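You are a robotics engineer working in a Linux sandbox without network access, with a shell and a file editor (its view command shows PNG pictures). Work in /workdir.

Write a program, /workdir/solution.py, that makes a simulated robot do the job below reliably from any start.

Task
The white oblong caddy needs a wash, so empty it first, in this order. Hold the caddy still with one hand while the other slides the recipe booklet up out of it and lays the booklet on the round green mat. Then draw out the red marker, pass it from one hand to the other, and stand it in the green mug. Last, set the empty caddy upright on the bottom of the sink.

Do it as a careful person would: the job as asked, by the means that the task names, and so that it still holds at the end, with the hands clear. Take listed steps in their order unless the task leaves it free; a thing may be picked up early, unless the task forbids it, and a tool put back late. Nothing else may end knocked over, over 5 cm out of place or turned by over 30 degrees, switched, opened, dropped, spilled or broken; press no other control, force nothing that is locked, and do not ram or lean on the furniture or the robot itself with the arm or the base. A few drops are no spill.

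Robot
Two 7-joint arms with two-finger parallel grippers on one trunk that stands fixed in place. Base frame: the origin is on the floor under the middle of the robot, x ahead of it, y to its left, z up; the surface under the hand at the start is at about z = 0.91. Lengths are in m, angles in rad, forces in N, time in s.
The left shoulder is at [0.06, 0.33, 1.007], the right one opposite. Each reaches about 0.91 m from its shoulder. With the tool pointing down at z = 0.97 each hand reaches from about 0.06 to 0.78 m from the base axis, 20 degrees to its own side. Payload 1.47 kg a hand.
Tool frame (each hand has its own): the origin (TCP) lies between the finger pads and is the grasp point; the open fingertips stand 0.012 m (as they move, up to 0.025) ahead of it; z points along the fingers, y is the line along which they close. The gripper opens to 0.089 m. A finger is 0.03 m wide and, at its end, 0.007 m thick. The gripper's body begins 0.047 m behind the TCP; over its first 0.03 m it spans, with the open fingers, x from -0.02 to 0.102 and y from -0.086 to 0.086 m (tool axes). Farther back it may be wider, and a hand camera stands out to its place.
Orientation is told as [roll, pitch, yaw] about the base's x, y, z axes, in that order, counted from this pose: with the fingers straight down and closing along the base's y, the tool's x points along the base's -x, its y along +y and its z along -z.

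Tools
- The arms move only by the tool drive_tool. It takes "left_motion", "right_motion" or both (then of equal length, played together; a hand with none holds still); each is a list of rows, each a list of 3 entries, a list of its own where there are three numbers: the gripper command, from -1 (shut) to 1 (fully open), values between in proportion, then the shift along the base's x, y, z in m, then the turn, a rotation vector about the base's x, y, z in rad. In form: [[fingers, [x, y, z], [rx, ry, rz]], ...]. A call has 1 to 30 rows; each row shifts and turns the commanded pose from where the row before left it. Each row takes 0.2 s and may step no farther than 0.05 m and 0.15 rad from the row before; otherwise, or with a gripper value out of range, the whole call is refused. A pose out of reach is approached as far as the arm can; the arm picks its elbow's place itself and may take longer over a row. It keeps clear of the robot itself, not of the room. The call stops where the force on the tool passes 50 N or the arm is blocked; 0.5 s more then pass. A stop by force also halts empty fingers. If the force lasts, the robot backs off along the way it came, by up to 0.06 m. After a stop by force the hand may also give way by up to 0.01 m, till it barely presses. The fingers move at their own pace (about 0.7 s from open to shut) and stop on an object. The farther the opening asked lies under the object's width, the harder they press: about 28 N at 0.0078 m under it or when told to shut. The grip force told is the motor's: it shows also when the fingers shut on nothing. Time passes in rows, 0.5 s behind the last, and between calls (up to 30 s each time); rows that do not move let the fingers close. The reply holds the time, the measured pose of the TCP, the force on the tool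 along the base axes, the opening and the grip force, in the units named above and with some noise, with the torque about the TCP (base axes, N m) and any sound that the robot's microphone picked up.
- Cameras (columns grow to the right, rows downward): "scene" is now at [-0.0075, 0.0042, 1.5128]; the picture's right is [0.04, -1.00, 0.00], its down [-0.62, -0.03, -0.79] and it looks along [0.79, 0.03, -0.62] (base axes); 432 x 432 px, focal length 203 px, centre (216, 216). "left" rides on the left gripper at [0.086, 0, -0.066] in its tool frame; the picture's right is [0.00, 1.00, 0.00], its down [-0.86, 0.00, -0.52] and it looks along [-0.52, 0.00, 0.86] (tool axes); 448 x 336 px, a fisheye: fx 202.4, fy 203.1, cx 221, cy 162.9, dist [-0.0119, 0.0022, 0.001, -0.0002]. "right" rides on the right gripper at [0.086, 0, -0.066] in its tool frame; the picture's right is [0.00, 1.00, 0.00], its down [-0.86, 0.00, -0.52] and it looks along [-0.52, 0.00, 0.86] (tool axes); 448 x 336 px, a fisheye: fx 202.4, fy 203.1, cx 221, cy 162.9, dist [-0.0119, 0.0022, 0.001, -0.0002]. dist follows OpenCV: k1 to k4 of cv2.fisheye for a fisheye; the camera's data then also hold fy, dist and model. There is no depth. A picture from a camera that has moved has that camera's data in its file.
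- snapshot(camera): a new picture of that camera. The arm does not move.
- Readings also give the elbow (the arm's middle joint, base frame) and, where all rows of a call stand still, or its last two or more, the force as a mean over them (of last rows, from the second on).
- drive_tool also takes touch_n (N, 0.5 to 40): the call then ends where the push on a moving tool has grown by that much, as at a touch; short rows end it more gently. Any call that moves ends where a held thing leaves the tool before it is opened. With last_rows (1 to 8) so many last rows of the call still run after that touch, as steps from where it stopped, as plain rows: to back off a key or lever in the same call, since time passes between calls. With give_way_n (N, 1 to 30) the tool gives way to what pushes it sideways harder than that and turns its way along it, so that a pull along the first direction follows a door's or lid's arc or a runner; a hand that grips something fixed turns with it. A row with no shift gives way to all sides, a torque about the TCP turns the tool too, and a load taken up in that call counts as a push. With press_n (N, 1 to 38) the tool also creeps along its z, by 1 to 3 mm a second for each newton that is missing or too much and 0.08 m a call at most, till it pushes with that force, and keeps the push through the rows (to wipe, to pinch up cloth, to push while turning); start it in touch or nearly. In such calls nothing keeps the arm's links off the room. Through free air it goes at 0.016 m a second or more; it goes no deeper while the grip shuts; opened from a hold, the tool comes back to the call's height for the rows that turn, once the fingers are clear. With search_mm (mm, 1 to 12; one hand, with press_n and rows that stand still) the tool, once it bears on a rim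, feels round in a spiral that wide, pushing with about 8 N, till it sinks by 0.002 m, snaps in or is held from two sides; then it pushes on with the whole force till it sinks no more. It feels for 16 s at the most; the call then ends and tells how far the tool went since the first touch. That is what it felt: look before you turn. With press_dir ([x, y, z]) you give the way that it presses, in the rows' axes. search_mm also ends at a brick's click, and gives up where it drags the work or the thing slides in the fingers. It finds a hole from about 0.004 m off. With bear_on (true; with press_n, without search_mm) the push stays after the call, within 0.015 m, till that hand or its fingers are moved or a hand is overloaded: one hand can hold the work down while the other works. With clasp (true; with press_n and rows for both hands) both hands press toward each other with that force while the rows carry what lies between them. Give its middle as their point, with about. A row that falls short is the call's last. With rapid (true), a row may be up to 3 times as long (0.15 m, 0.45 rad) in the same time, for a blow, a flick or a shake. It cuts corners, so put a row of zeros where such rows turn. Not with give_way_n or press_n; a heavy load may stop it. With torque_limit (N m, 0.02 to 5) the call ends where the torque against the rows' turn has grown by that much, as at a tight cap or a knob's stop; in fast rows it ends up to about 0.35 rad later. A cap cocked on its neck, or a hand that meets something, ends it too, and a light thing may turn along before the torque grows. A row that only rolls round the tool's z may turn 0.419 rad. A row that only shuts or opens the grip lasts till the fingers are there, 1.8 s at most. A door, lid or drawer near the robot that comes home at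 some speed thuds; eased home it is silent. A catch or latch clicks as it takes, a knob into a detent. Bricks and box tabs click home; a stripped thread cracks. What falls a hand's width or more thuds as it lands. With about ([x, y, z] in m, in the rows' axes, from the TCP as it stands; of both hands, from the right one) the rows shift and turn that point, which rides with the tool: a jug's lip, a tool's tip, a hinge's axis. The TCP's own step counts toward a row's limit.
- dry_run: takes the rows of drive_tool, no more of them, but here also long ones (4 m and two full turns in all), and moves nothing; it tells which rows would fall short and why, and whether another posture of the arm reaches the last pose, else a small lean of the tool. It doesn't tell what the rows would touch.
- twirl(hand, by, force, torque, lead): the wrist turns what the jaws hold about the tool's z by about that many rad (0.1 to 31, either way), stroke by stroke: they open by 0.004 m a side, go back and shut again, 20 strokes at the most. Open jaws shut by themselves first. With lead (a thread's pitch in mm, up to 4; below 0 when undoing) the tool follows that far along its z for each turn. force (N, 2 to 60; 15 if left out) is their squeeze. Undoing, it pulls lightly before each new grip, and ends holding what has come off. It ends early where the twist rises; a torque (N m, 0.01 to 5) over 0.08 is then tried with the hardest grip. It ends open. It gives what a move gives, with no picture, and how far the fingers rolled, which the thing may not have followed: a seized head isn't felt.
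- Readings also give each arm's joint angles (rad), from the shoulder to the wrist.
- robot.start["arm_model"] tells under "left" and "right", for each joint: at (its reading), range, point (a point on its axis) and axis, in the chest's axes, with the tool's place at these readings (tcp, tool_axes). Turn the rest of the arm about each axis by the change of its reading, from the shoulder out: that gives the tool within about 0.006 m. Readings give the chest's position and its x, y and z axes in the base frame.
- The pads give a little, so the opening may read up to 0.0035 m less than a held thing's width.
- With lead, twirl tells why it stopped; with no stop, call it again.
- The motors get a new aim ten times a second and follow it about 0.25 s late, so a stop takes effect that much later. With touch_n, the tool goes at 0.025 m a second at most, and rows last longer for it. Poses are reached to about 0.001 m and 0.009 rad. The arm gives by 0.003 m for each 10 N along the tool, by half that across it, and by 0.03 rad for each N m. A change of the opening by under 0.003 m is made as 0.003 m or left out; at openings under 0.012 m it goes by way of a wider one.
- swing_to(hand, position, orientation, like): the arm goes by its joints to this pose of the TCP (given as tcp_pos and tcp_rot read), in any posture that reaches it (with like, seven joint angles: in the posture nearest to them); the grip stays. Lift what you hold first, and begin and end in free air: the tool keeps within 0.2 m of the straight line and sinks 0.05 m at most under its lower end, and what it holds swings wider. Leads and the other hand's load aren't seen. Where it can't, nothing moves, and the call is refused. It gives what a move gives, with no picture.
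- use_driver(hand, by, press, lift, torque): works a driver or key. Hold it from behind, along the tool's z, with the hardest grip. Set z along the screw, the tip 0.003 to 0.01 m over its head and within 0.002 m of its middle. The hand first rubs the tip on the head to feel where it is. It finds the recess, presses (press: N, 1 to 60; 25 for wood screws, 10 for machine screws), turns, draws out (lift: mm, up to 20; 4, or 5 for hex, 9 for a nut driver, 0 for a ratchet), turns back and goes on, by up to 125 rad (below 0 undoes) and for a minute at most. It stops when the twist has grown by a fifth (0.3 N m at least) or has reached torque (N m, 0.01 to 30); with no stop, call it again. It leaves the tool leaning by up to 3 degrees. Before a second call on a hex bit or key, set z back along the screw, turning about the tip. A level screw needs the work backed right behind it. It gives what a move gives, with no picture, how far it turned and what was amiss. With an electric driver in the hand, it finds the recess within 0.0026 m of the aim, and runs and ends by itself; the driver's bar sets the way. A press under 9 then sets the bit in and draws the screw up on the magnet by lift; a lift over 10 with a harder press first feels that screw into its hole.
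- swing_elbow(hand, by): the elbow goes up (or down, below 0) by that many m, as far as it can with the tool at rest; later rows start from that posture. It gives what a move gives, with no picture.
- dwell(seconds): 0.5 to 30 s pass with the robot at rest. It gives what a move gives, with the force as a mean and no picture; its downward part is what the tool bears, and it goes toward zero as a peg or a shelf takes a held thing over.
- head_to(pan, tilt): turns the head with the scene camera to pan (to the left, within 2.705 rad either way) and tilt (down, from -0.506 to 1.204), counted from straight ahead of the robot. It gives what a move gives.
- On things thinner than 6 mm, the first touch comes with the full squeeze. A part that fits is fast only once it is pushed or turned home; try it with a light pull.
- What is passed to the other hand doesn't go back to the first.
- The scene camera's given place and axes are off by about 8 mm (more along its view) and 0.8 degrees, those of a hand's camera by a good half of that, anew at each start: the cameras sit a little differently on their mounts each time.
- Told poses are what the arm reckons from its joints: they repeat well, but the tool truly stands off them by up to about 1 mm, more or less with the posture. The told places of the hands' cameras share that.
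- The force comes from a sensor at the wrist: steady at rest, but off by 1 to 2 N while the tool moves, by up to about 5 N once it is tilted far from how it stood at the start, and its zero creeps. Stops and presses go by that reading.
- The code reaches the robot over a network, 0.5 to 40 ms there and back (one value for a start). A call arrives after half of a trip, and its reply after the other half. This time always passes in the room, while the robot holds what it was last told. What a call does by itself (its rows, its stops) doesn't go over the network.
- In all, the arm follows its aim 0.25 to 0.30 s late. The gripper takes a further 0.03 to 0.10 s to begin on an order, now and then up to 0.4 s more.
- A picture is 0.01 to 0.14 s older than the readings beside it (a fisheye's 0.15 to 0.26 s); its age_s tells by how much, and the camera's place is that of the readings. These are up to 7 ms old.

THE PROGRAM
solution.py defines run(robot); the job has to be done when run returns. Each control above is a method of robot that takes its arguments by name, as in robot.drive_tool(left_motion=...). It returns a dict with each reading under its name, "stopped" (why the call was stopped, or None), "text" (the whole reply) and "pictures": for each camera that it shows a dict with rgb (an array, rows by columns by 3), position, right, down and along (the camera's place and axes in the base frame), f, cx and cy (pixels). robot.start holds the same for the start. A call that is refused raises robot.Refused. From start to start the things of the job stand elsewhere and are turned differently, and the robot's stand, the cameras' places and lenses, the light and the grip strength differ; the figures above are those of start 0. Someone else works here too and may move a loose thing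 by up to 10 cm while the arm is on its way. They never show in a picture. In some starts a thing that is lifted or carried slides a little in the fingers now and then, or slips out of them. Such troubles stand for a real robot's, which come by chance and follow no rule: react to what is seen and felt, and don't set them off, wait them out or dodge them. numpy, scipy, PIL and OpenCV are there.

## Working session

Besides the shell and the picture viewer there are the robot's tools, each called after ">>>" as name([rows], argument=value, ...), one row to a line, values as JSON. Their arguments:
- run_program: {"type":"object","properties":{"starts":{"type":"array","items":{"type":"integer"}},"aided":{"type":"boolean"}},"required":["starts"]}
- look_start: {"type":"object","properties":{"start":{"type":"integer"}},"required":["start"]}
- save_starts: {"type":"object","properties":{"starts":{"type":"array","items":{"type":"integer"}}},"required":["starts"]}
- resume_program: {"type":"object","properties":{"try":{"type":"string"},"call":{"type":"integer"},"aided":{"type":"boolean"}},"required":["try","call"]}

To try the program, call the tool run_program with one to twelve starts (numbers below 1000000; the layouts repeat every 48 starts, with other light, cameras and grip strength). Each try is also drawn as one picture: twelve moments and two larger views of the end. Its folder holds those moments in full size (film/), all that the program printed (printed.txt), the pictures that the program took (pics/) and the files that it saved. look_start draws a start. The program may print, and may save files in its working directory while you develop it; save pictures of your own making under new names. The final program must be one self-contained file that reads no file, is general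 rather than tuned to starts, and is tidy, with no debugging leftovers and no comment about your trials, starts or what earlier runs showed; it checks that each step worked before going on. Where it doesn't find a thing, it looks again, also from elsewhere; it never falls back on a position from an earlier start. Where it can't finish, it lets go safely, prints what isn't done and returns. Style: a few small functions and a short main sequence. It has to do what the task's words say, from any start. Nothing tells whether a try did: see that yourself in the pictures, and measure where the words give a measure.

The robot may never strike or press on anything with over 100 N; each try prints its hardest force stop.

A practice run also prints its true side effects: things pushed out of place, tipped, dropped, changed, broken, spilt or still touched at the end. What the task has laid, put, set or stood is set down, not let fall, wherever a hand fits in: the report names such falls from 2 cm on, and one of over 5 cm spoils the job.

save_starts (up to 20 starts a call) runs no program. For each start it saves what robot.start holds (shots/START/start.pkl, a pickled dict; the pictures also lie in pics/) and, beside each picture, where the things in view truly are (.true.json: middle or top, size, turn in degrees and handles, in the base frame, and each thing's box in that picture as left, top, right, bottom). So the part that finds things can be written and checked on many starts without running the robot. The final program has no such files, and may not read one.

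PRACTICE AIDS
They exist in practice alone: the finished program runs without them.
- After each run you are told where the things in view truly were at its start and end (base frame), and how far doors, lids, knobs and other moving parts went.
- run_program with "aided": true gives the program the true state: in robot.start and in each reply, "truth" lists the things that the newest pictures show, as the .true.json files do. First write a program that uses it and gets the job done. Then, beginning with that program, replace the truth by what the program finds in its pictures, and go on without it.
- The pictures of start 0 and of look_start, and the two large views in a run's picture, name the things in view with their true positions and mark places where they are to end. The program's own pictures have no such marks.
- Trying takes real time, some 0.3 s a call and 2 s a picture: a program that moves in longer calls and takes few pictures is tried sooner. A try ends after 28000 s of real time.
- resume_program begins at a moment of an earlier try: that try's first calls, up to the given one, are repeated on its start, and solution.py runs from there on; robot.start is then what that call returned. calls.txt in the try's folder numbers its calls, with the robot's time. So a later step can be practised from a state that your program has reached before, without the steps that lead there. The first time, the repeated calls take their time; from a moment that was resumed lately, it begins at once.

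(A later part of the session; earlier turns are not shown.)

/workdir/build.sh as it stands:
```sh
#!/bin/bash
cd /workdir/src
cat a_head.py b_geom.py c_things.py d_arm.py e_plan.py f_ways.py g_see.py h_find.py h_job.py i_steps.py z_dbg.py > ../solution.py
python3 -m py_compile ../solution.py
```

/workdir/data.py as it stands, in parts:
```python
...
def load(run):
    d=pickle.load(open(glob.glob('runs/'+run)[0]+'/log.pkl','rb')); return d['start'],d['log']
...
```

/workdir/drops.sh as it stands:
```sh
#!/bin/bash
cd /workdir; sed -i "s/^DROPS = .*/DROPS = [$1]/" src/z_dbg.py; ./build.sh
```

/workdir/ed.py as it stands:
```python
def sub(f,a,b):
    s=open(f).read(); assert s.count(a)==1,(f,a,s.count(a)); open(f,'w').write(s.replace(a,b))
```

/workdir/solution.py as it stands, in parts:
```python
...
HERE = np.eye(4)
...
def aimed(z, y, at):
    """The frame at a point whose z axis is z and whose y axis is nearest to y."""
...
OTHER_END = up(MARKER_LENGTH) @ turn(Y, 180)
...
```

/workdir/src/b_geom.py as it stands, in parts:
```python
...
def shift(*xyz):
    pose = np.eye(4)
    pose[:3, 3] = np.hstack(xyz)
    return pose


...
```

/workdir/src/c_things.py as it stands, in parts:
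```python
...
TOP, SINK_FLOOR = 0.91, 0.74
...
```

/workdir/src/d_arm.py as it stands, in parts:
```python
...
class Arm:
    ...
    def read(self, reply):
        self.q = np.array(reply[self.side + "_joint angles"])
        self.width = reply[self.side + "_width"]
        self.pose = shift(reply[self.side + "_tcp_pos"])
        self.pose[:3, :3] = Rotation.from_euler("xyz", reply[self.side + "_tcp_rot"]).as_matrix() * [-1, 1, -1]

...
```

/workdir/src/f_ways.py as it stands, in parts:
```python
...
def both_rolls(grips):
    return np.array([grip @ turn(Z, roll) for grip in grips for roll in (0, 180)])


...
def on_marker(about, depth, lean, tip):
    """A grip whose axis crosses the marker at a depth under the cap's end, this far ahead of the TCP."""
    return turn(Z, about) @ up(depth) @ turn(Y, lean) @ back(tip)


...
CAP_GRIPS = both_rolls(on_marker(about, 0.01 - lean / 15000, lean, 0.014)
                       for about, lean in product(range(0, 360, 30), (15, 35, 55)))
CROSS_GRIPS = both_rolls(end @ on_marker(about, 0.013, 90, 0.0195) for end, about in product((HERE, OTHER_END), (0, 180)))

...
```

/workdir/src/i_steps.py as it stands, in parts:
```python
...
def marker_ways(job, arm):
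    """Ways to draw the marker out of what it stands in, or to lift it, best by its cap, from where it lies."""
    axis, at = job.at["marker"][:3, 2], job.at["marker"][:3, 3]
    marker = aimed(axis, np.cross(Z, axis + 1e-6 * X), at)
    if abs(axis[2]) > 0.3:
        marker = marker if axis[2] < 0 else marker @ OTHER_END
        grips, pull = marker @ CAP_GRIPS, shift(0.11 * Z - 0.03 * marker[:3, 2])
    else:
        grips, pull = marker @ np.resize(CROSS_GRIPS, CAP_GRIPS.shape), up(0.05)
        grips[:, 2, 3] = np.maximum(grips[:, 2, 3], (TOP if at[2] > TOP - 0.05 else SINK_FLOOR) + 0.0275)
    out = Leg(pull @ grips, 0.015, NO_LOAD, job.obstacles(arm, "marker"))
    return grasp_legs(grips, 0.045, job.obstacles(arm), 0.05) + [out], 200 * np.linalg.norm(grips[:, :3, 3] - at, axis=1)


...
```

>>> run_program(starts=[54,72,76,50,52,53], aided=true)

```text
start 54: the program ran to its end; ended at 337 s after 140 calls; force stops 0; side effects: marker/cap was dropped, not set down; picture: runs/015_start54/film.png
truly, at the start (base frame, m): white recipe caddy middle [0.58, -0.086, 0.957], turned 126.0 degrees; recipe booklet middle [0.568, -0.11, 1.017], turned 126.0 degrees; green trivet top [0.606, -0.3, 0.916], turned 90.0 degrees; mug top [0.791, -0.008, 0.917], turned 158.0 degrees; sink bowl inside top [0.652, 0.375, 0.74], turned -90.0 degrees; marker cap middle [0.558, -0.031, 1.012], turned 126.0 degrees; silicone trivet middle [0.606, -0.3, 0.913], turned 90.0 degrees
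truly, at the end (base frame, m): white recipe caddy middle [0.608, 0.295, 0.787], turned 150.0 degrees; recipe booklet middle [0.623, -0.297, 0.919], turned 84.0 degrees; green trivet top [0.606, -0.3, 0.916], turned 90.0 degrees; mug top [0.791, -0.008, 0.917], turned 158.0 degrees; sink bowl inside top [0.652, 0.375, 0.74], turned -90.0 degrees
truly, parts that move: tap lever turns from 0 (shut) to 40 (open) degrees: -0 at the start, -0 to -0 on the way, -0 at the end; tap spout turns from 0 (shut) to 60 (open) degrees: 0 at the start, 0 to 0 on the way, 0 at the end; right sink counter sink cupboard door turns from 0 (shut) to 94 (open) degrees: 0 at the start, 0 to 0 on the way, 0 at the end
Trying again: the marker slipped out of the left hand
Trying again: the caddy slipped out of the left hand

start 72: the program ran to its end; ended at 290 s after 120 calls; force stops 0; side effects: none; picture: runs/015_start72/film.png
truly, at the start (base frame, m): white recipe caddy middle [0.379, 0.006, 0.957], turned -9.0 degrees; recipe booklet middle [0.371, 0.031, 1.017], turned -9.0 degrees; green trivet top [0.405, -0.35, 0.916], turned 90.0 degrees; red marker middle [0.403, -0.013, 0.962], turned -9.0 degrees; mug top [0.613, -0.032, 0.917], turned 98.0 degrees; sink bowl inside top [0.602, 0.325, 0.74], turned -90.0 degrees; marker cap middle [0.434, -0.018, 1.012], turned -9.0 degrees; silicone trivet middle [0.405, -0.35, 0.913], turned 90.0 degrees; mug middle [0.611, -0.014, 0.957], turned 98.0 degrees; tap spout middle [0.759, 0.325, 1.182], turned to 0.0 degrees (shut 0.0, open 60.0)
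truly, at the end (base frame, m): white recipe caddy middle [0.559, 0.435, 0.787], turned 60.0 degrees; recipe booklet middle [0.396, -0.343, 0.919], turned 27.0 degrees; green trivet top [0.405, -0.35, 0.916], turned 90.0 degrees; red marker middle [0.619, -0.025, 0.965], turned -96.0 degrees; sink bowl inside top [0.602, 0.325, 0.74], turned -90.0 degrees; silicone trivet middle [0.405, -0.35, 0.913], turned 90.0 degrees; tap spout middle [0.759, 0.325, 1.182], turned to 0.0 degrees (shut 0.0, open 60.0)
truly, parts that move: tap spout turns from 0 (shut) to 60 (open) degrees: 0 at the start, 0 to 0 on the way, 0 at the end; tap lever turns from 0 (shut) to 40 (open) degrees: -0 at the start, -0 to -0 on the way, -0 at the end; left sink counter sink cupboard door turns from 0 (shut) to 94 (open) degrees: 0 at the start, 0 to 0 on the way, 0 at the end
Trying again: the marker slipped out of the left hand

start 76: the program ran to its end; ended at 280 s after 119 calls; force stops 0; side effects: marker/cap was dropped, not set down; picture: runs/015_start76/film.png
truly, at the start (base frame, m): white recipe caddy middle [0.434, -0.005, 0.957], turned 30.0 degrees; recipe booklet middle [0.412, 0.009, 1.017], turned 30.0 degrees; green trivet top [0.597, -0.3, 0.916], turned 90.0 degrees; red marker middle [0.464, -0.005, 0.962], turned 30.0 degrees; mug top [0.725, -0.079, 0.917], turned -3.0 degrees; sink bowl inside top [0.602, 0.375, 0.74], turned -90.0 degrees; marker cap middle [0.491, 0.011, 1.012], turned 30.0 degrees
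truly, at the end (base frame, m): white recipe caddy middle [0.559, 0.288, 0.787], turned 150.0 degrees; recipe booklet middle [0.596, -0.29, 0.919], turned -20.0 degrees; green trivet top [0.597, -0.3, 0.916], turned 90.0 degrees; mug top [0.725, -0.079, 0.917], turned -3.0 degrees; sink bowl inside top [0.602, 0.375, 0.74], turned -90.0 degrees
truly, parts that move: tap spout turns from 0 (shut) to 60 (open) degrees: 0 at the start, 0 to 0 on the way, 0 at the end; tap lever turns from 0 (shut) to 40 (open) degrees: -0 at the start, -0 to -0 on the way, -0 at the end; right sink counter sink cupboard door turns from 0 (shut) to 94 (open) degrees: 0 at the start, 0 to 0 on the way, 0 at the end
Trying again: the marker slipped out of the left hand

start 50: the program ran to its end; ended at 324 s after 123 calls; force stops 0; side effects: marker/cap was dropped, not set down; picture: runs/015_start50/film.png
truly, at the start (base frame, m): white recipe caddy middle [0.422, -0.107, 0.957], turned -106.0 degrees; recipe booklet middle [0.448, -0.102, 1.017], turned -106.0 degrees; green trivet top [0.424, -0.3, 0.916], turned 90.0 degrees; mug top [0.836, -0.025, 0.917], turned -70.0 degrees; sink bowl inside top [0.652, 0.375, 0.74], turned -90.0 degrees; marker cap middle [0.392, -0.158, 1.012], turned -106.0 degrees; silicone trivet middle [0.424, -0.3, 0.913], turned 90.0 degrees
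truly, at the end (base frame, m): white recipe caddy middle [0.577, 0.293, 0.787], turned -45.0 degrees; recipe booklet middle [0.428, -0.304, 0.919], turned 59.0 degrees; green trivet top [0.424, -0.3, 0.916], turned 90.0 degrees; mug top [0.836, -0.025, 0.917], turned -70.0 degrees; sink bowl inside top [0.652, 0.375, 0.74], turned -90.0 degrees; silicone trivet middle [0.424, -0.3, 0.913], turned 90.0 degrees
truly, parts that move: sink counter cupboard door turns from 0 (shut) to 94 (open) degrees: 0 at the start, 0 to 0 on the way, 0 at the end; tap spout turns from 0 (shut) to 60 (open) degrees: 0 at the start, 0 to 0 on the way, 0 at the end; tap lever turns from 0 (shut) to 40 (open) degrees: -0 at the start, -0 to -0 on the way, -0 at the end; right sink counter sink cupboard door turns from 0 (shut) to 94 (open) degrees: 0 at the start, 0 to 0 on the way, 0 at the end
Trying again: the marker slipped out of the left hand

start 52: the program ran to its end; ended at 343 s after 146 calls; force stops 0; side effects: marker/cap was dropped, not set down; marker was dropped, not set down; picture: runs/015_start52/film.png
truly, at the start (base frame, m): white recipe caddy middle [0.375, -0.069, 0.957], turned -41.0 degrees; recipe booklet middle [0.381, -0.043, 1.017], turned -41.0 degrees; green trivet top [0.599, -0.3, 0.916], turned 90.0 degrees; red marker middle [0.385, -0.097, 0.962], turned -40.0 degrees; mug top [0.564, -0.03, 0.917], turned 90.0 degrees; sink bowl inside top [0.602, 0.375, 0.74], turned -90.0 degrees; marker cap middle [0.409, -0.118, 1.012], turned -40.0 degrees; mug middle [0.564, -0.012, 0.957], turned 90.0 degrees; silicone trivet middle [0.599, -0.3, 0.913], turned 90.0 degrees
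truly, at the end (base frame, m): white recipe caddy middle [0.401, -0.051, 0.957], turned -69.0 degrees; recipe booklet middle [0.6, -0.29, 0.919], turned -180.0 degrees; green trivet top [0.599, -0.3, 0.916], turned 90.0 degrees; red marker middle [0.484, 0.022, 0.917], turned -45.0 degrees; sink bowl inside top [0.602, 0.375, 0.74], turned -90.0 degrees; marker cap middle [0.528, 0.061, 0.918], turned -45.0 degrees; silicone trivet middle [0.599, -0.3, 0.913], turned 90.0 degrees; tap spout middle [0.759, 0.375, 1.182], turned to 0.0 degrees (shut 0.0, open 60.0)
truly, parts that move: tap spout turns from 0 (shut) to 60 (open) degrees: 0 at the start, 0 to 0 on the way, 0 at the end; tap lever turns from 0 (shut) to 40 (open) degrees: -0 at the start, -0 to -0 on the way, -0 at the end
Trying again: the marker slipped out of the left hand
Trying again: the marker does not stay in one place
Trying again: the marker slipped out of the left hand
Trying again: the left arm finds no free way
Trying again: the left arm finds no free way
Not done, since the left arm finds no free way: stand the marker in the mug, set the caddy in the sink

start 53: the program ran to its end; ended at 285 s after 123 calls; force stops 0; side effects: none; picture: runs/015_start53/film.png
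truly, at the start (base frame, m): white recipe caddy middle [0.397, -0.026, 0.957], turned -58.0 degrees; recipe booklet middle [0.411, -0.003, 1.017], turned -58.0 degrees; green trivet top [0.402, -0.25, 0.916], turned 90.0 degrees; red marker middle [0.398, -0.056, 0.962], turned -58.0 degrees; mug top [0.624, -0.038, 0.917], turned 113.0 degrees; sink bowl inside top [0.602, 0.425, 0.74], turned -90.0 degrees; marker cap middle [0.415, -0.083, 1.012], turned -58.0 degrees; silicone trivet middle [0.402, -0.25, 0.913], turned 90.0 degrees; mug middle [0.617, -0.022, 0.957], turned 113.0 degrees
truly, at the end (base frame, m): white recipe caddy middle [0.556, 0.344, 0.787], turned -30.0 degrees; recipe booklet middle [0.364, -0.236, 0.919], turned -134.0 degrees; green trivet top [0.402, -0.25, 0.916], turned 90.0 degrees; sink bowl inside top [0.602, 0.425, 0.74], turned -90.0 degrees; silicone trivet middle [0.402, -0.25, 0.913], turned 90.0 degrees
truly, parts that move: tap lever turns from 0 (shut) to 40 (open) degrees: -0 at the start, -0 to -0 on the way, -0 at the end; tap spout turns from 0 (shut) to 60 (open) degrees: 0 at the start, 0 to 0 on the way, 0 at the end; right sink counter sink cupboard door turns from 0 (shut) to 94 (open) degrees: 0 at the start, 0 to 0 on the way, 0 at the end
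Trying again: the caddy slipped out of the left hand
```

```bash
cd /workdir && ./drops.sh ''; python3 summ.py 015; grep -B6 -A3 "caddy slipped" runs/015_start53/dbg.txt runs/015_start54/dbg.txt | cut -c1-200
```

```text
015_start50 plans r14 l18 l10 l30 r28 r19 | -4 off5 1 red2.7 0
     L7 TROUBLE the marker slipped out of the left hand  <156.0 l n=1  p=[0.5531, 0.0182, 1.1145] w=0.0 F=[-0.3, 0.1, -0.2] q=[0.2, 0.3, 0.2, 1.4, 0.6, 1.4, 2.2]>
015_start52 plans r12 l15 l14 l13 l12 l14 l15 | -6 off11
     L7 TROUBLE the marker slipped out of the left hand  <138.6 l n=1  p=[0.4264, -0.0534, 1.1654] w=0.0 F=[0.4, -0.2, -0.3] q=[-0.3, -0.0, 1.0, 1.6, 0.2, 1.3, -0.5]>
     L13 TROUBLE the marker does not stay in one place  <191.0 l n=6  p=[0.417, 0.031, 0.9871] w=0.0456 F=[0.2, 0.0, 0.0] q=[-0.5, -0.1, 1.2, 2.0, 0.0, 1.2, 1.5]>
     L15 TROUBLE the marker slipped out of the left hand  <220.0 l n=6  p=[0.4896, 0.1138, 0.9906] w=0.0 F=[0.1, 0.3, -0.2] q=[-0.5, 0.0, 1.0, 2.0, -0.1, 1.2, 1.4] STOP stopped in>
     L16 TROUBLE the left arm finds no free way  <229.4 r n=2  p=[0.3403, -0.3151, 1.2695] w=0.0883 F=[0.0, 0.5, 0.0] q=[0.3, -0.9, -0.5, 2.1, 0.5, 1.5, -1.9]>
     L19 TROUBLE the left arm finds no free way  <284.1 r n=2  p=[0.3404, -0.3149, 1.2697] w=0.0883 F=[0.3, 0.5, 0.1] q=[0.3, -0.9, -0.5, 2.1, 0.5, 1.5, -1.9]>
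015_start53 plans r15 l16 r12 | 0 off45 0 red3.0 0
     L12 TROUBLE the caddy slipped out of the left hand  <214.0 l n=15  p=[0.5203, 0.1984, 1.0284] w=0.0 F=[0.0, 0.3, 0.0] q=[-0.0, 0.0, 0.3, 1.8, 0.0, 1.3, -0.3] STOP stopped in>
     L13 MOVED white recipe caddy [0.486, 0.093, 0.959] -42.0 -> [0.441, 0.004, 0.957] -55.0
015_start54 plans r10 l16 l12 l18 r17 r12 | -6 off16 1 red2.8 -1
     L7 TROUBLE the marker slipped out of the left hand  <132.4 l n=1  p=[0.4221, -0.0301, 1.1267] w=0.0 F=[0.0, 0.7, -0.8] q=[0.4, 0.2, 0.3, 1.4, 0.2, 1.7, -0.3]>
     L13 MOVED white recipe caddy [0.58, -0.086, 0.957] 126.0 -> [0.611, 0.0, 0.957] 125.0
     L15 TROUBLE the caddy slipped out of the left hand  <272.5 l n=12  p=[0.6263, 0.1943, 1.0315] w=0.0 F=[-0.1, 0.2, -0.1] q=[-0.5, 0.2, 0.8, 1.7, -0.0, 1.0, -0.4] STOP stopped>
015_start72 plans r11 l14 l21 l14 r14 | -6 off13 0 red3.0 7
     L7 TROUBLE the marker slipped out of the left hand  <134.8 l n=1  p=[0.4517, -0.0305, 1.1834] w=0.0 F=[0.5, 0.2, -0.1] q=[0.6, 0.3, 0.2, 1.1, -0.1, 1.7, 0.6]>
015_start76 plans r9 l26 l15 r13 | -4 off4 -1 red2.8 0
     L1 found mug 0.14 140:0.48 [ 0.736 -0.086  0.91 ] err [11. -7.]
     L2 MOVED white recipe caddy [0.434, -0.005, 0.957] 30.0 -> [0.435, -0.009, 0.957] 28.0
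     L7 TROUBLE the marker slipped out of the left hand  <121.5 l n=1  p=[0.5186, 0.0161, 1.1708] w=0.0 F=[0.4, 0.0, 0.2] q=[0.5, 0.4, 0.1, 0.9, -0.0, 1.8, 1.2]>
     L8 found mug 0.14 160:0.47 161:0.47 161:0.47 [ 0.736 -0.086  0.91 ] err [11. -7.]
runs/015_start53/dbg.txt- 206.0 l n=4 {'touch_n': 6} p=[0.3944, -0.0253, 0.9737] w=0.0889 F=[0.3, 0.4, -0.4] q=[0.2, 0.1, 0.6, 2.0, -0.0, 1.1, -0.2]  
runs/015_start53/dbg.txt- 207.7 l n=1  p=[0.3946, -0.0252, 0.974] w=0.0581 F=[0.6, -0.2, 0.0] q=[0.2, 0.1, 0.6, 2.0, -0.0, 1.1, -0.2]  
runs/015_start53/dbg.txt- 209.2 l n=5  p=[0.3939, -0.026, 1.0187] w=0.0581 F=[0.3, 0.6, -4.7] q=[0.2, 0.0, 0.6, 1.8, -0.0, 1.3, -0.2]  
runs/015_start53/dbg.txt-   # ways 126 126 2.1
runs/015_start53/dbg.txt-   # plan left 105 3.4
runs/015_start53/dbg.txt- 214.0 l n=15  p=[0.5203, 0.1984, 1.0284] w=0.0 F=[0.0, 0.3, 0.0] q=[-0.0, 0.0, 0.3, 1.8, 0.0, 1.3, -0.3] STOP stopped in row 9 (left hand): the held thing left the tool; the 
runs/015_start53/dbg.txt:   # TROUBLE the caddy slipped out of the left hand
runs/015_start53/dbg.txt- 215.1 l n=1  p=[0.5203, 0.1987, 1.028] w=0.0248 F=[0.0, 0.5, -0.2] q=[-0.0, 0.0, 0.3, 1.8, 0.0, 1.3, -0.3]  
runs/015_start53/dbg.txt- 217.1 l n=7  p=[0.5225, 0.2002, 1.0984] w=0.0248 F=[0.0, 0.5, -0.1] q=[-0.0, 0.0, 0.3, 1.6, 0.0, 1.5, -0.3]  
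runs/015_start53/dbg.txt-   # ways 83 83 0.8
--
runs/015_start54/dbg.txt- 264.6 l n=4 {'touch_n': 6} p=[0.6067, 0.0072, 0.9772] w=0.0884 F=[-0.3, 0.5, -0.7] q=[-0.1, 0.5, 0.8, 1.6, -0.3, 1.0, -0.3]  
runs/015_start54/dbg.txt- 266.4 l n=1  p=[0.6068, 0.0074, 0.9772] w=0.0581 F=[0.3, 0.1, -0.4] q=[-0.1, 0.5, 0.8, 1.6, -0.3, 1.0, -0.3]  
runs/015_start54/dbg.txt- 267.9 l n=5  p=[0.6071, 0.0067, 1.0229] w=0.0581 F=[-0.2, 0.4, -4.9] q=[-0.1, 0.5, 0.8, 1.5, -0.3, 1.1, -0.3]  
runs/015_start54/dbg.txt-   # ways 155 155 2.0
runs/015_start54/dbg.txt-   # plan left 98 3.1
runs/015_start54/dbg.txt- 272.5 l n=12  p=[0.6263, 0.1943, 1.0315] w=0.0 F=[-0.1, 0.2, -0.1] q=[-0.5, 0.2, 0.8, 1.7, -0.0, 1.0, -0.4] STOP stopped in row 8 (left hand): the held thing left the tool; t
runs/015_start54/dbg.txt:   # TROUBLE the caddy slipped out of the left hand
runs/015_start54/dbg.txt- 273.7 l n=1  p=[0.6265, 0.1941, 1.0314] w=0.0248 F=[-0.3, 0.4, -0.4] q=[-0.5, 0.2, 0.8, 1.7, -0.0, 1.0, -0.4]  
runs/015_start54/dbg.txt- 275.6 l n=7  p=[0.6127, 0.2072, 1.0996] w=0.0248 F=[-0.1, 0.2, -0.4] q=[-0.6, 0.2, 0.8, 1.6, 0.0, 1.2, -0.5]  
runs/015_start54/dbg.txt-   # ways 75 75 0.9
```

```bash
cd /workdir && grep -n -A200 "DROP" runs/015_start52/dbg.txt | cut -c1-170 | sed 's/q=\[.*\]//' | grep -v "check" | head -90
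```

```text
91:   # DROP ('marker', 'left')
92- 138.6 l n=1  p=[0.4264, -0.0534, 1.1654] w=0.0 F=[0.4, -0.2, -0.3]   
93-   # TROUBLE the marker slipped out of the left hand
94- 139.8 l n=1  p=[0.4264, -0.0534, 1.1655] w=0.0248 F=[0.3, -0.2, -0.2]   
95- 141.7 l n=7  p=[0.4208, -0.0314, 1.2319] w=0.0248 F=[0.0, 0.1, -0.1]   
96-   # ways 77 77 0.8
97-   # plan left 16 1.0
98- 146.3 l n=14  p=[0.3406, 0.2476, 1.2687] w=0.0888 F=[-0.2, 0.0, 0.0]   
99-   # ways 84 84 0.1
100-   # plan right 28 0.2
101- 148.6 r n=2  p=[0.3405, -0.3151, 1.2695] w=0.0883 F=[0.2, 0.7, 0.4]   
102-   look 8 regroup
103-   found caddy 0.14 280:0.31 279:0.31 277:0.31 [ 0.375 -0.069  0.91 ] err [-0.  0.  0. -0.]
104-   found mat 0.14 162:0.47 162:0.47 161:0.46 [ 0.599 -0.299  0.91 ] err [0. 1.]
105-   found mug 0.14 198:0.47 198:0.48 195:0.46 [ 0.567 -0.031  0.91 ] err None
106-   found booklet 0.14 519:1.12 520:1.12 518:1.12 [ 0.598 -0.288  0.921] err [-2.  2.  2. -0.]
107-   found marker 0.14 -52:0.11 466:1.74 -83:-0.00 -18:0.19 -83:-0.00 [0.41  0.023 0.915] err [-3.  0.  4.  3.]
108-   # ways 27 27 13.7
109-   # plan left 41 14.1
110- 163.9 l n=19  p=[0.4092, 0.1813, 1.1397] w=0.0456 F=[0.1, 0.1, -0.1]   
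111- 168.2 l n=19  p=[0.415, 0.029, 0.9873] w=0.0456 F=[0.3, -0.3, -0.6]   
112-   look 9 marker_to_mug/pick
116-   found marker 0.14 -47:0.14 881:1.86 857:1.84 889:1.96 754:1.58 [0.503 0.128 0.925] err [4. 4. 4. 1.]
117-   # reach marker 0.0817 [inf]
118-   # ways 36 36 7.5
119-   # plan left 0 7.9
120- 174.7 l n=6  p=[0.4917, 0.1161, 0.9937] w=0.0456 F=[0.4, 0.1, 0.4]   
121-   look 10 marker_to_mug/pick
125-   found marker 0.14 691:1.84 693:1.79 702:1.88 684:1.74 [0.412 0.024 0.912] err [0. 0. 1. 2.]
126-   # reach marker 0.1473 [inf]
127-   # ways 27 27 12.9
128-   # plan left 25 13.3
129- 179.5 l n=5  p=[0.4163, 0.0287, 0.9873] w=0.0456 F=[0.2, -0.2, 0.0]   
130-   look 11 marker_to_mug/pick
134-   found marker 0.14 -46:0.15 862:1.84 881:1.85 898:1.95 871:1.84 [0.504 0.13  0.923] err [5. 5. 2. 3.]
135-   # reach marker 0.0861 [inf]
136-   # ways 27 27 7.6
137-   # plan left 8 8.0
138- 185.5 l n=7  p=[0.4973, 0.1201, 0.9921] w=0.0456 F=[0.1, -0.1, -0.1]   
139-   look 12 marker_to_mug/pick
143-   found marker 0.14 661:1.84 651:1.75 631:1.72 624:1.62 [0.411 0.023 0.916] err [ 1. -1.  0.  1.]
144-   # reach marker 0.1515 [inf]
145-   # ways 27 27 11.9
146-   # plan left 9 12.3
147- 191.0 l n=6  p=[0.417, 0.031, 0.9871] w=0.0456 F=[0.2, 0.0, 0.0]   
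148-   look 13 marker_to_mug/pick
152-   found marker 0.14 -52:0.12 874:1.85 788:1.68 884:1.92 855:1.83 [0.501 0.127 0.928] err [2. 2. 7. 2.]
153-   # reach marker 0.078 [inf]
154-   # TROUBLE the marker does not stay in one place
155-   # ways 82 82 0.6
156-   # plan left 28 1.0
157- 197.2 l n=15  p=[0.3233, 0.2327, 1.2963] w=0.0888 F=[-0.4, -0.3, -0.6]   
158-   # ways 84 84 0.1
159-   # plan right 28 0.2
160- 199.7 r n=2  p=[0.3403, -0.3151, 1.2695] w=0.0883 F=[0.2, 0.5, 0.0]   
161-   look 14 regroup
162-   found caddy 0.14 268:0.32 268:0.32 266:0.31 [ 0.375 -0.068  0.91 ] err [-0.  1.  0. -0.]
163-   found mat 0.14 159:0.47 160:0.47 160:0.47 [ 0.599 -0.299  0.91 ] err [0. 1.]
164-   found mug 0.14 192:0.46 192:0.46 191:0.46 [ 0.567 -0.031  0.91 ] err [ 3. -1.]
165-   found booklet 0.14 498:1.12 501:1.11 499:1.10 [ 0.597 -0.288  0.922] err [-3.  2.  3. -0.]
166-   found marker 0.14 429:1.68 447:1.67 418:1.63 390:1.44 [0.499 0.126 0.925] err [-0.  2.  4.  1.]
167-   # ways 27 27 7.8
168-   # plan left 64 8.1
169- 212.0 l n=15  p=[0.4875, 0.1128, 0.9937] w=0.0452 F=[-0.1, 0.2, -0.1]   
170-   look 15 marker_to_mug/pick
174-   found marker 0.14 718:1.88 719:1.84 698:1.81 705:1.77 [0.499 0.124 0.923] err [ 0. -0.  2.  2.]
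175-   # reach marker 0.0028 [3.47525865]
176- 214.7 l n=2  p=[0.4881, 0.1116, 0.9927] w=0.0452 F=[-0.3, -0.3, -0.7]   
177- 217.3 l n=3 {'touch_n': 6} p=[0.4904, 0.1128, 0.9413] w=0.0452 F=[0.0, -0.2, -0.4]   
178- 218.4 l n=1  p=[0.4905, 0.1128, 0.9413] w=0.0153 F=[-0.1, 0.0, -0.5]   
179- 220.0 l n=6  p=[0.4896, 0.1138, 0.9906] w=0.0 F=[0.1, 0.3, -0.2]  STOP stopped in row 6 (left hand): the held thing left the t
180-   # TROUBLE the marker slipped out of the left hand
181- 220.9 l n=1  p=[0.4896, 0.1139, 0.9907] w=0.0248 F=[0.2, 0.2, -0.6]   
182- 222.8 l n=7  p=[0.4869, 0.1107, 1.0604] w=0.0248 F=[-0.1, -0.2, -0.4]   
183-   # ways 82 82 0.6
184-   # plan left 28 0.7
185- 227.3 l n=13  p=[0.3221, 0.2326, 1.2957] w=0.0888 F=[0.6, 0.1, -0.6]   
186-   # ways 83 83 0.1
187-   # plan right 28 0.2
188- 229.4 r n=2  p=[0.3403, -0.3151, 1.2695] w=0.0883 F=[0.0, 0.5, 0.0]   
189-   look 16 regroup
190-   found caddy 0.14 271:0.32 270:0.32 271:0.32 [ 0.375 -0.067  0.91 ] err [ 0.  2.  0. -0.]
191-   found mat 0.14 159:0.47 159:0.47 159:0.47 [ 0.599 -0.299  0.91 ] err [0. 1.]
192-   found mug 0.14 194:0.47 194:0.47 193:0.47 [ 0.567 -0.03   0.91 ] err [ 3. -0.]
193-   found booklet 0.14 502:1.11 504:1.11 502:1.11 [ 0.597 -0.288  0.923] err [-3.  2.  4. -0.]
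194-   found marker 0.14 408:1.66 75:0.49 158:0.80 -109:-0.21 [0.546 0.079 0.921] err None
195-   # ways 0 0 inf
196-   # TROUBLE the left arm finds no free way
197-   # ways 82 82 0.1
198-   # plan left 28 0.3
```

```bash
cd /workdir && cat slides.py; python3 slides.py 012 014 015 | cut -c1-200 | tail -45
```

```text
from data import *
import glob,os
for d in sorted(sum((glob.glob('runs/'+a+'*') for a in sys.argv[1:]),[])):
    st,L=load(os.path.basename(d));out=[]
    for i,e in enumerate(L):
        for s,a in e['arms'].items():
            if a['holds']:
                err=S.DBG.error(a['holds'],a['pose']@a['held'],e['fresh'])
                if err is not None and abs(err).max()>6: out.append(f"L{i}{a['holds'][0]}{s[0]}{err.astype(int).tolist()}")
    if out: print(d[5:],*out)
012_start58 L8ml[7, 1, 4, 1]
012_start61 L4br[2, -17, 15, 1] L5br[3, -20, 11, -2] L13cl[0, 0, 28, 0]
012_start73 L4br[-22, -4, 19, 2] L5br[-2, -24, 17, -5]
014_start139 L4br[-26, -23, 18, -1] L5br[-26, -24, 17, -2]
014_start140 L13cl[1, 1, 8, -1]
015_start53 L4br[28, -5, 10, -1] L5br[29, -6, 8, -2]
```

```bash
cd /workdir && for r in 015_start54 015_start76 015_start50 015_start72; do echo $r; grep -A70 DROP runs/$r/dbg.txt | grep -E "found marker|reach marker|look" | cut -c1-150 | head -9; done; cat mshow.py
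```

```text
015_start54
   look 8 regroup
   found marker 0.14 -59:0.00 601:2.09 -69:-0.00 -65:-0.00 -69:-0.00 [0.381 0.061 0.914] err [-0.  1. -5.  1.]
   look 9 marker_to_mug/pick
   found marker 0.14 1193:2.18 1196:2.18 1109:2.07 1194:2.18 [0.381 0.061 0.914] err [-0.  1. -5.  1.]
   # reach marker 0.0011 [5.37516076]
   look 10 marker_to_mug/pass_marker
   # reach marker 0.0004 [5.16151704]
   look 11 marker_to_mug/stand_marker
   look 12 marker_to_mug/stand_marker/set_down
015_start76
   look 8 regroup
   found marker 0.14 192:0.90 194:0.92 -25:0.19 17:0.29 -106:-0.07 [ 5.120e-01 -1.000e-03  1.032e+00] err [ 5. -6. -4.  3.]
   look 9 marker_to_mug/pick
   found marker 0.14 217:0.99 248:1.10 254:1.12 209:0.97 [5.100e-01 1.000e-03 1.033e+00] err [ 3. -4. -3.  1.]
   # reach marker 0.0039 [1.82017841]
   look 10 marker_to_mug/pass_marker
   # reach marker 0.0006 [5.98479742]
   look 11 marker_to_mug/stand_marker
   look 12 marker_to_mug/stand_marker/set_down
015_start50
   look 8 regroup
   found marker 0.14 420:1.81 -37:0.13 76:0.50 -98:-0.10 [ 0.589 -0.077  0.92 ] err None
   look 9 marker_to_mug/pick
   found marker 0.14 672:1.73 671:1.73 658:1.76 671:1.72 [ 0.59  -0.078  0.919] err [ 0. -1.  1.  1.]
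   # reach marker 0.0017 [4.91805749]
   look 10 marker_to_mug/pass_marker
   # reach marker 0.0006 [9.4549575]
   look 11 marker_to_mug/stand_marker
   look 12 marker_to_mug/stand_marker/set_down
015_start72
   look 8 regroup
   found marker 0.14 232:0.99 235:0.99 -44:0.11 1:0.24 -45:0.10 [ 0.448 -0.018  1.037] err [3. 2. 1. 2.]
   look 9 marker_to_mug/pick
   found marker 0.14 267:1.19 308:1.30 309:1.31 296:1.24 [ 0.446 -0.019  1.037] err [0. 1. 1. 2.]
   # reach marker 0.0021 [1.3980676]
   look 10 marker_to_mug/pass_marker
   # reach marker 0.0005 [7.50421805]
   look 11 marker_to_mug/stand_marker
   look 12 marker_to_mug/stand_marker/set_down
import sys,glob
from dev import *
ims=[]
for spec in sys.argv[2:]:
    r,what=spec.split(':');L=pickle.load(open(glob.glob('runs/'+r)[0]+'/log.pkl','rb'))['log']
    for a in what.split(','):
        i=int(a.rstrip('slr'))
        for c in ('scene','left','right'):
            if c[0] in a:
                im=L[i]['pics'][c]['rgb'].copy()
                if c=='scene': im=np.ascontiguousarray(im[40:376])
                cv2.putText(im,f"{r[-7:]} {i}{c[0]} {L[i]['tag'][-30:]}",(3,14),0,0.5,(255,0,0)); ims.append(im)
mont(ims,int(sys.argv[1]),'v/a.png')
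```

```bash
cd /workdir && cat > r15.py <<'E'
from data import *
import os
for d in sorted(glob.glob('runs/01[35]*')):
    st,L=load(d[5:]);out=[]
    for i,e in enumerate(L):
        for s,a in e['arms'].items():
            T=e['fresh']
            if a['holds']=='marker' and 'marker cap' in T and 'red marker' in T:
                cap,body=np.array(T['marker cap']['centre']),np.array(T['red marker']['centre']);ax=(body-cap)/np.linalg.norm(body-cap)
                tip=a['pose'][:3,3]+0.012*a['pose'][:3,2]
                out.append(f"L{i}{s[0]} {(tip-cap+0.0245*ax)@ax*1000:.0f}")
    print(d[5:],'DROP' in open(d+'/dbg.txt').read(),*out)
E
python3 r15.py; ls runs/015_start76; grep -h "side effects" runs/013*/*.txt | cut -c1-200
```

```text
013_start49 True L11l 116 L12r 72 L13r 71
013_start51 True
013_start54 True
013_start72 True
013_start74 True L11l 13 L12r 58 L13r 58
013_start75 False L8l 4 L9r 51 L10r 51
013_start76 True
013_start77 True L11l 10 L12r 55 L13r 55
015_start50 True L10l 13 L11r 57 L12r 57
015_start52 True
015_start53 False L8l 6 L9r 43 L10r 45
015_start54 True L10l 13 L11r 57 L12r 56
015_start72 True L10l 6 L11r 44 L12r 45
015_start76 True L10l 7 L11r 46 L12r 46
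calls.txt
dbg.txt
film
film.png
log.pkl
pics
printed.txt
solution.py
```

```bash
cd /workdir && python3 - <<'E'
from ed import sub
f='src/i_steps.py'
sub(f,'''    marker = aimed(axis, np.cross(Z, axis + 1e-6 * X), at)
    if abs(axis[2]) > 0.3:
        marker = marker if axis[2] < 0 else marker @ OTHER_END
''','''    marker = aimed(axis, np.cross(Z, axis + 1e-6 * X), at) @ (HERE if axis @ [0.1, 0.2, -1] > 0 else OTHER_END)
    if abs(axis[2]) > 0.3:
''')
sub('src/f_ways.py','''CROSS_GRIPS = both_rolls(end @ on_marker(about, 0.013, 90, 0.0195) for end, about in product((HERE, OTHER_END), (0, 180)))''',
'''CROSS_GRIPS = both_rolls(end @ on_marker(about, 0.013, 90, tip)
                         for end, about, tip in product((HERE, OTHER_END), (0, 180), (0.014, 0.0195)))''')
E
./build.sh; grep -n '^DROPS' solution.py; python3 - <<'E'
import solution as S, numpy as np
for ax in ([1,0,0],[-1,0,0]):
    ax=np.array(ax,float);m=S.aimed(ax,np.cross(S.Z,ax),[0,0,0] if ax[0]>0 else [0.134,0,0])@(S.HERE if ax@[.1,.2,-1]>0 else S.OTHER_END)
    print((m@S.CROSS_GRIPS)[:8,:3,3].round(3).tolist())
E
```

```text
1344:DROPS = []
[[0.013, 0.0, 0.014], [0.013, 0.0, 0.014], [0.013, 0.0, 0.02], [0.013, 0.0, 0.02], [0.013, -0.0, -0.014], [0.013, -0.0, -0.014], [0.013, -0.0, -0.02], [0.013, -0.0, -0.02]]
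[[0.013, 0.0, -0.014], [0.013, 0.0, -0.014], [0.013, 0.0, -0.02], [0.013, 0.0, -0.02], [0.013, 0.0, 0.014], [0.013, 0.0, 0.014], [0.013, 0.0, 0.02], [0.013, 0.0, 0.02]]
```

```bash
cd /workdir && python3 - <<'E'
from ed import sub
f='src/i_steps.py'
sub(f,'''    axis, at = job.at["marker"][:3, 2], job.at["marker"][:3, 3]
    marker = aimed(axis, np.cross(Z, axis + 1e-6 * X), at) @ (HERE if axis @ [0.1, 0.2, -1] > 0 else OTHER_END)
    if abs(axis[2]) > 0.3:
        grips, pull = marker @ CAP_GRIPS, shift(0.11 * Z - 0.03 * marker[:3, 2])
''','''    cap = job.at["marker"][:3, 3]
    axis, top = max(job.at["marker"] @ [HERE, OTHER_END], key=lambda end: end[:3, 2] @ [0.1, 0.2, -1])[:3, 2:].T
    marker = aimed(axis, np.cross(Z, axis + 1e-6 * X), top)
    if axis[2] < -0.3:
        grips, pull = marker @ CAP_GRIPS, shift(0.11 * Z - 0.03 * axis)
''')
sub(f,'(TOP if at[2] > TOP - 0.05','(TOP if cap[2] > TOP - 0.05')
sub(f,'grips[:, :3, 3] - at, axis=1)','grips[:, :3, 3] - cap, axis=1)')
E
./build.sh
```

```text
(no output)
```

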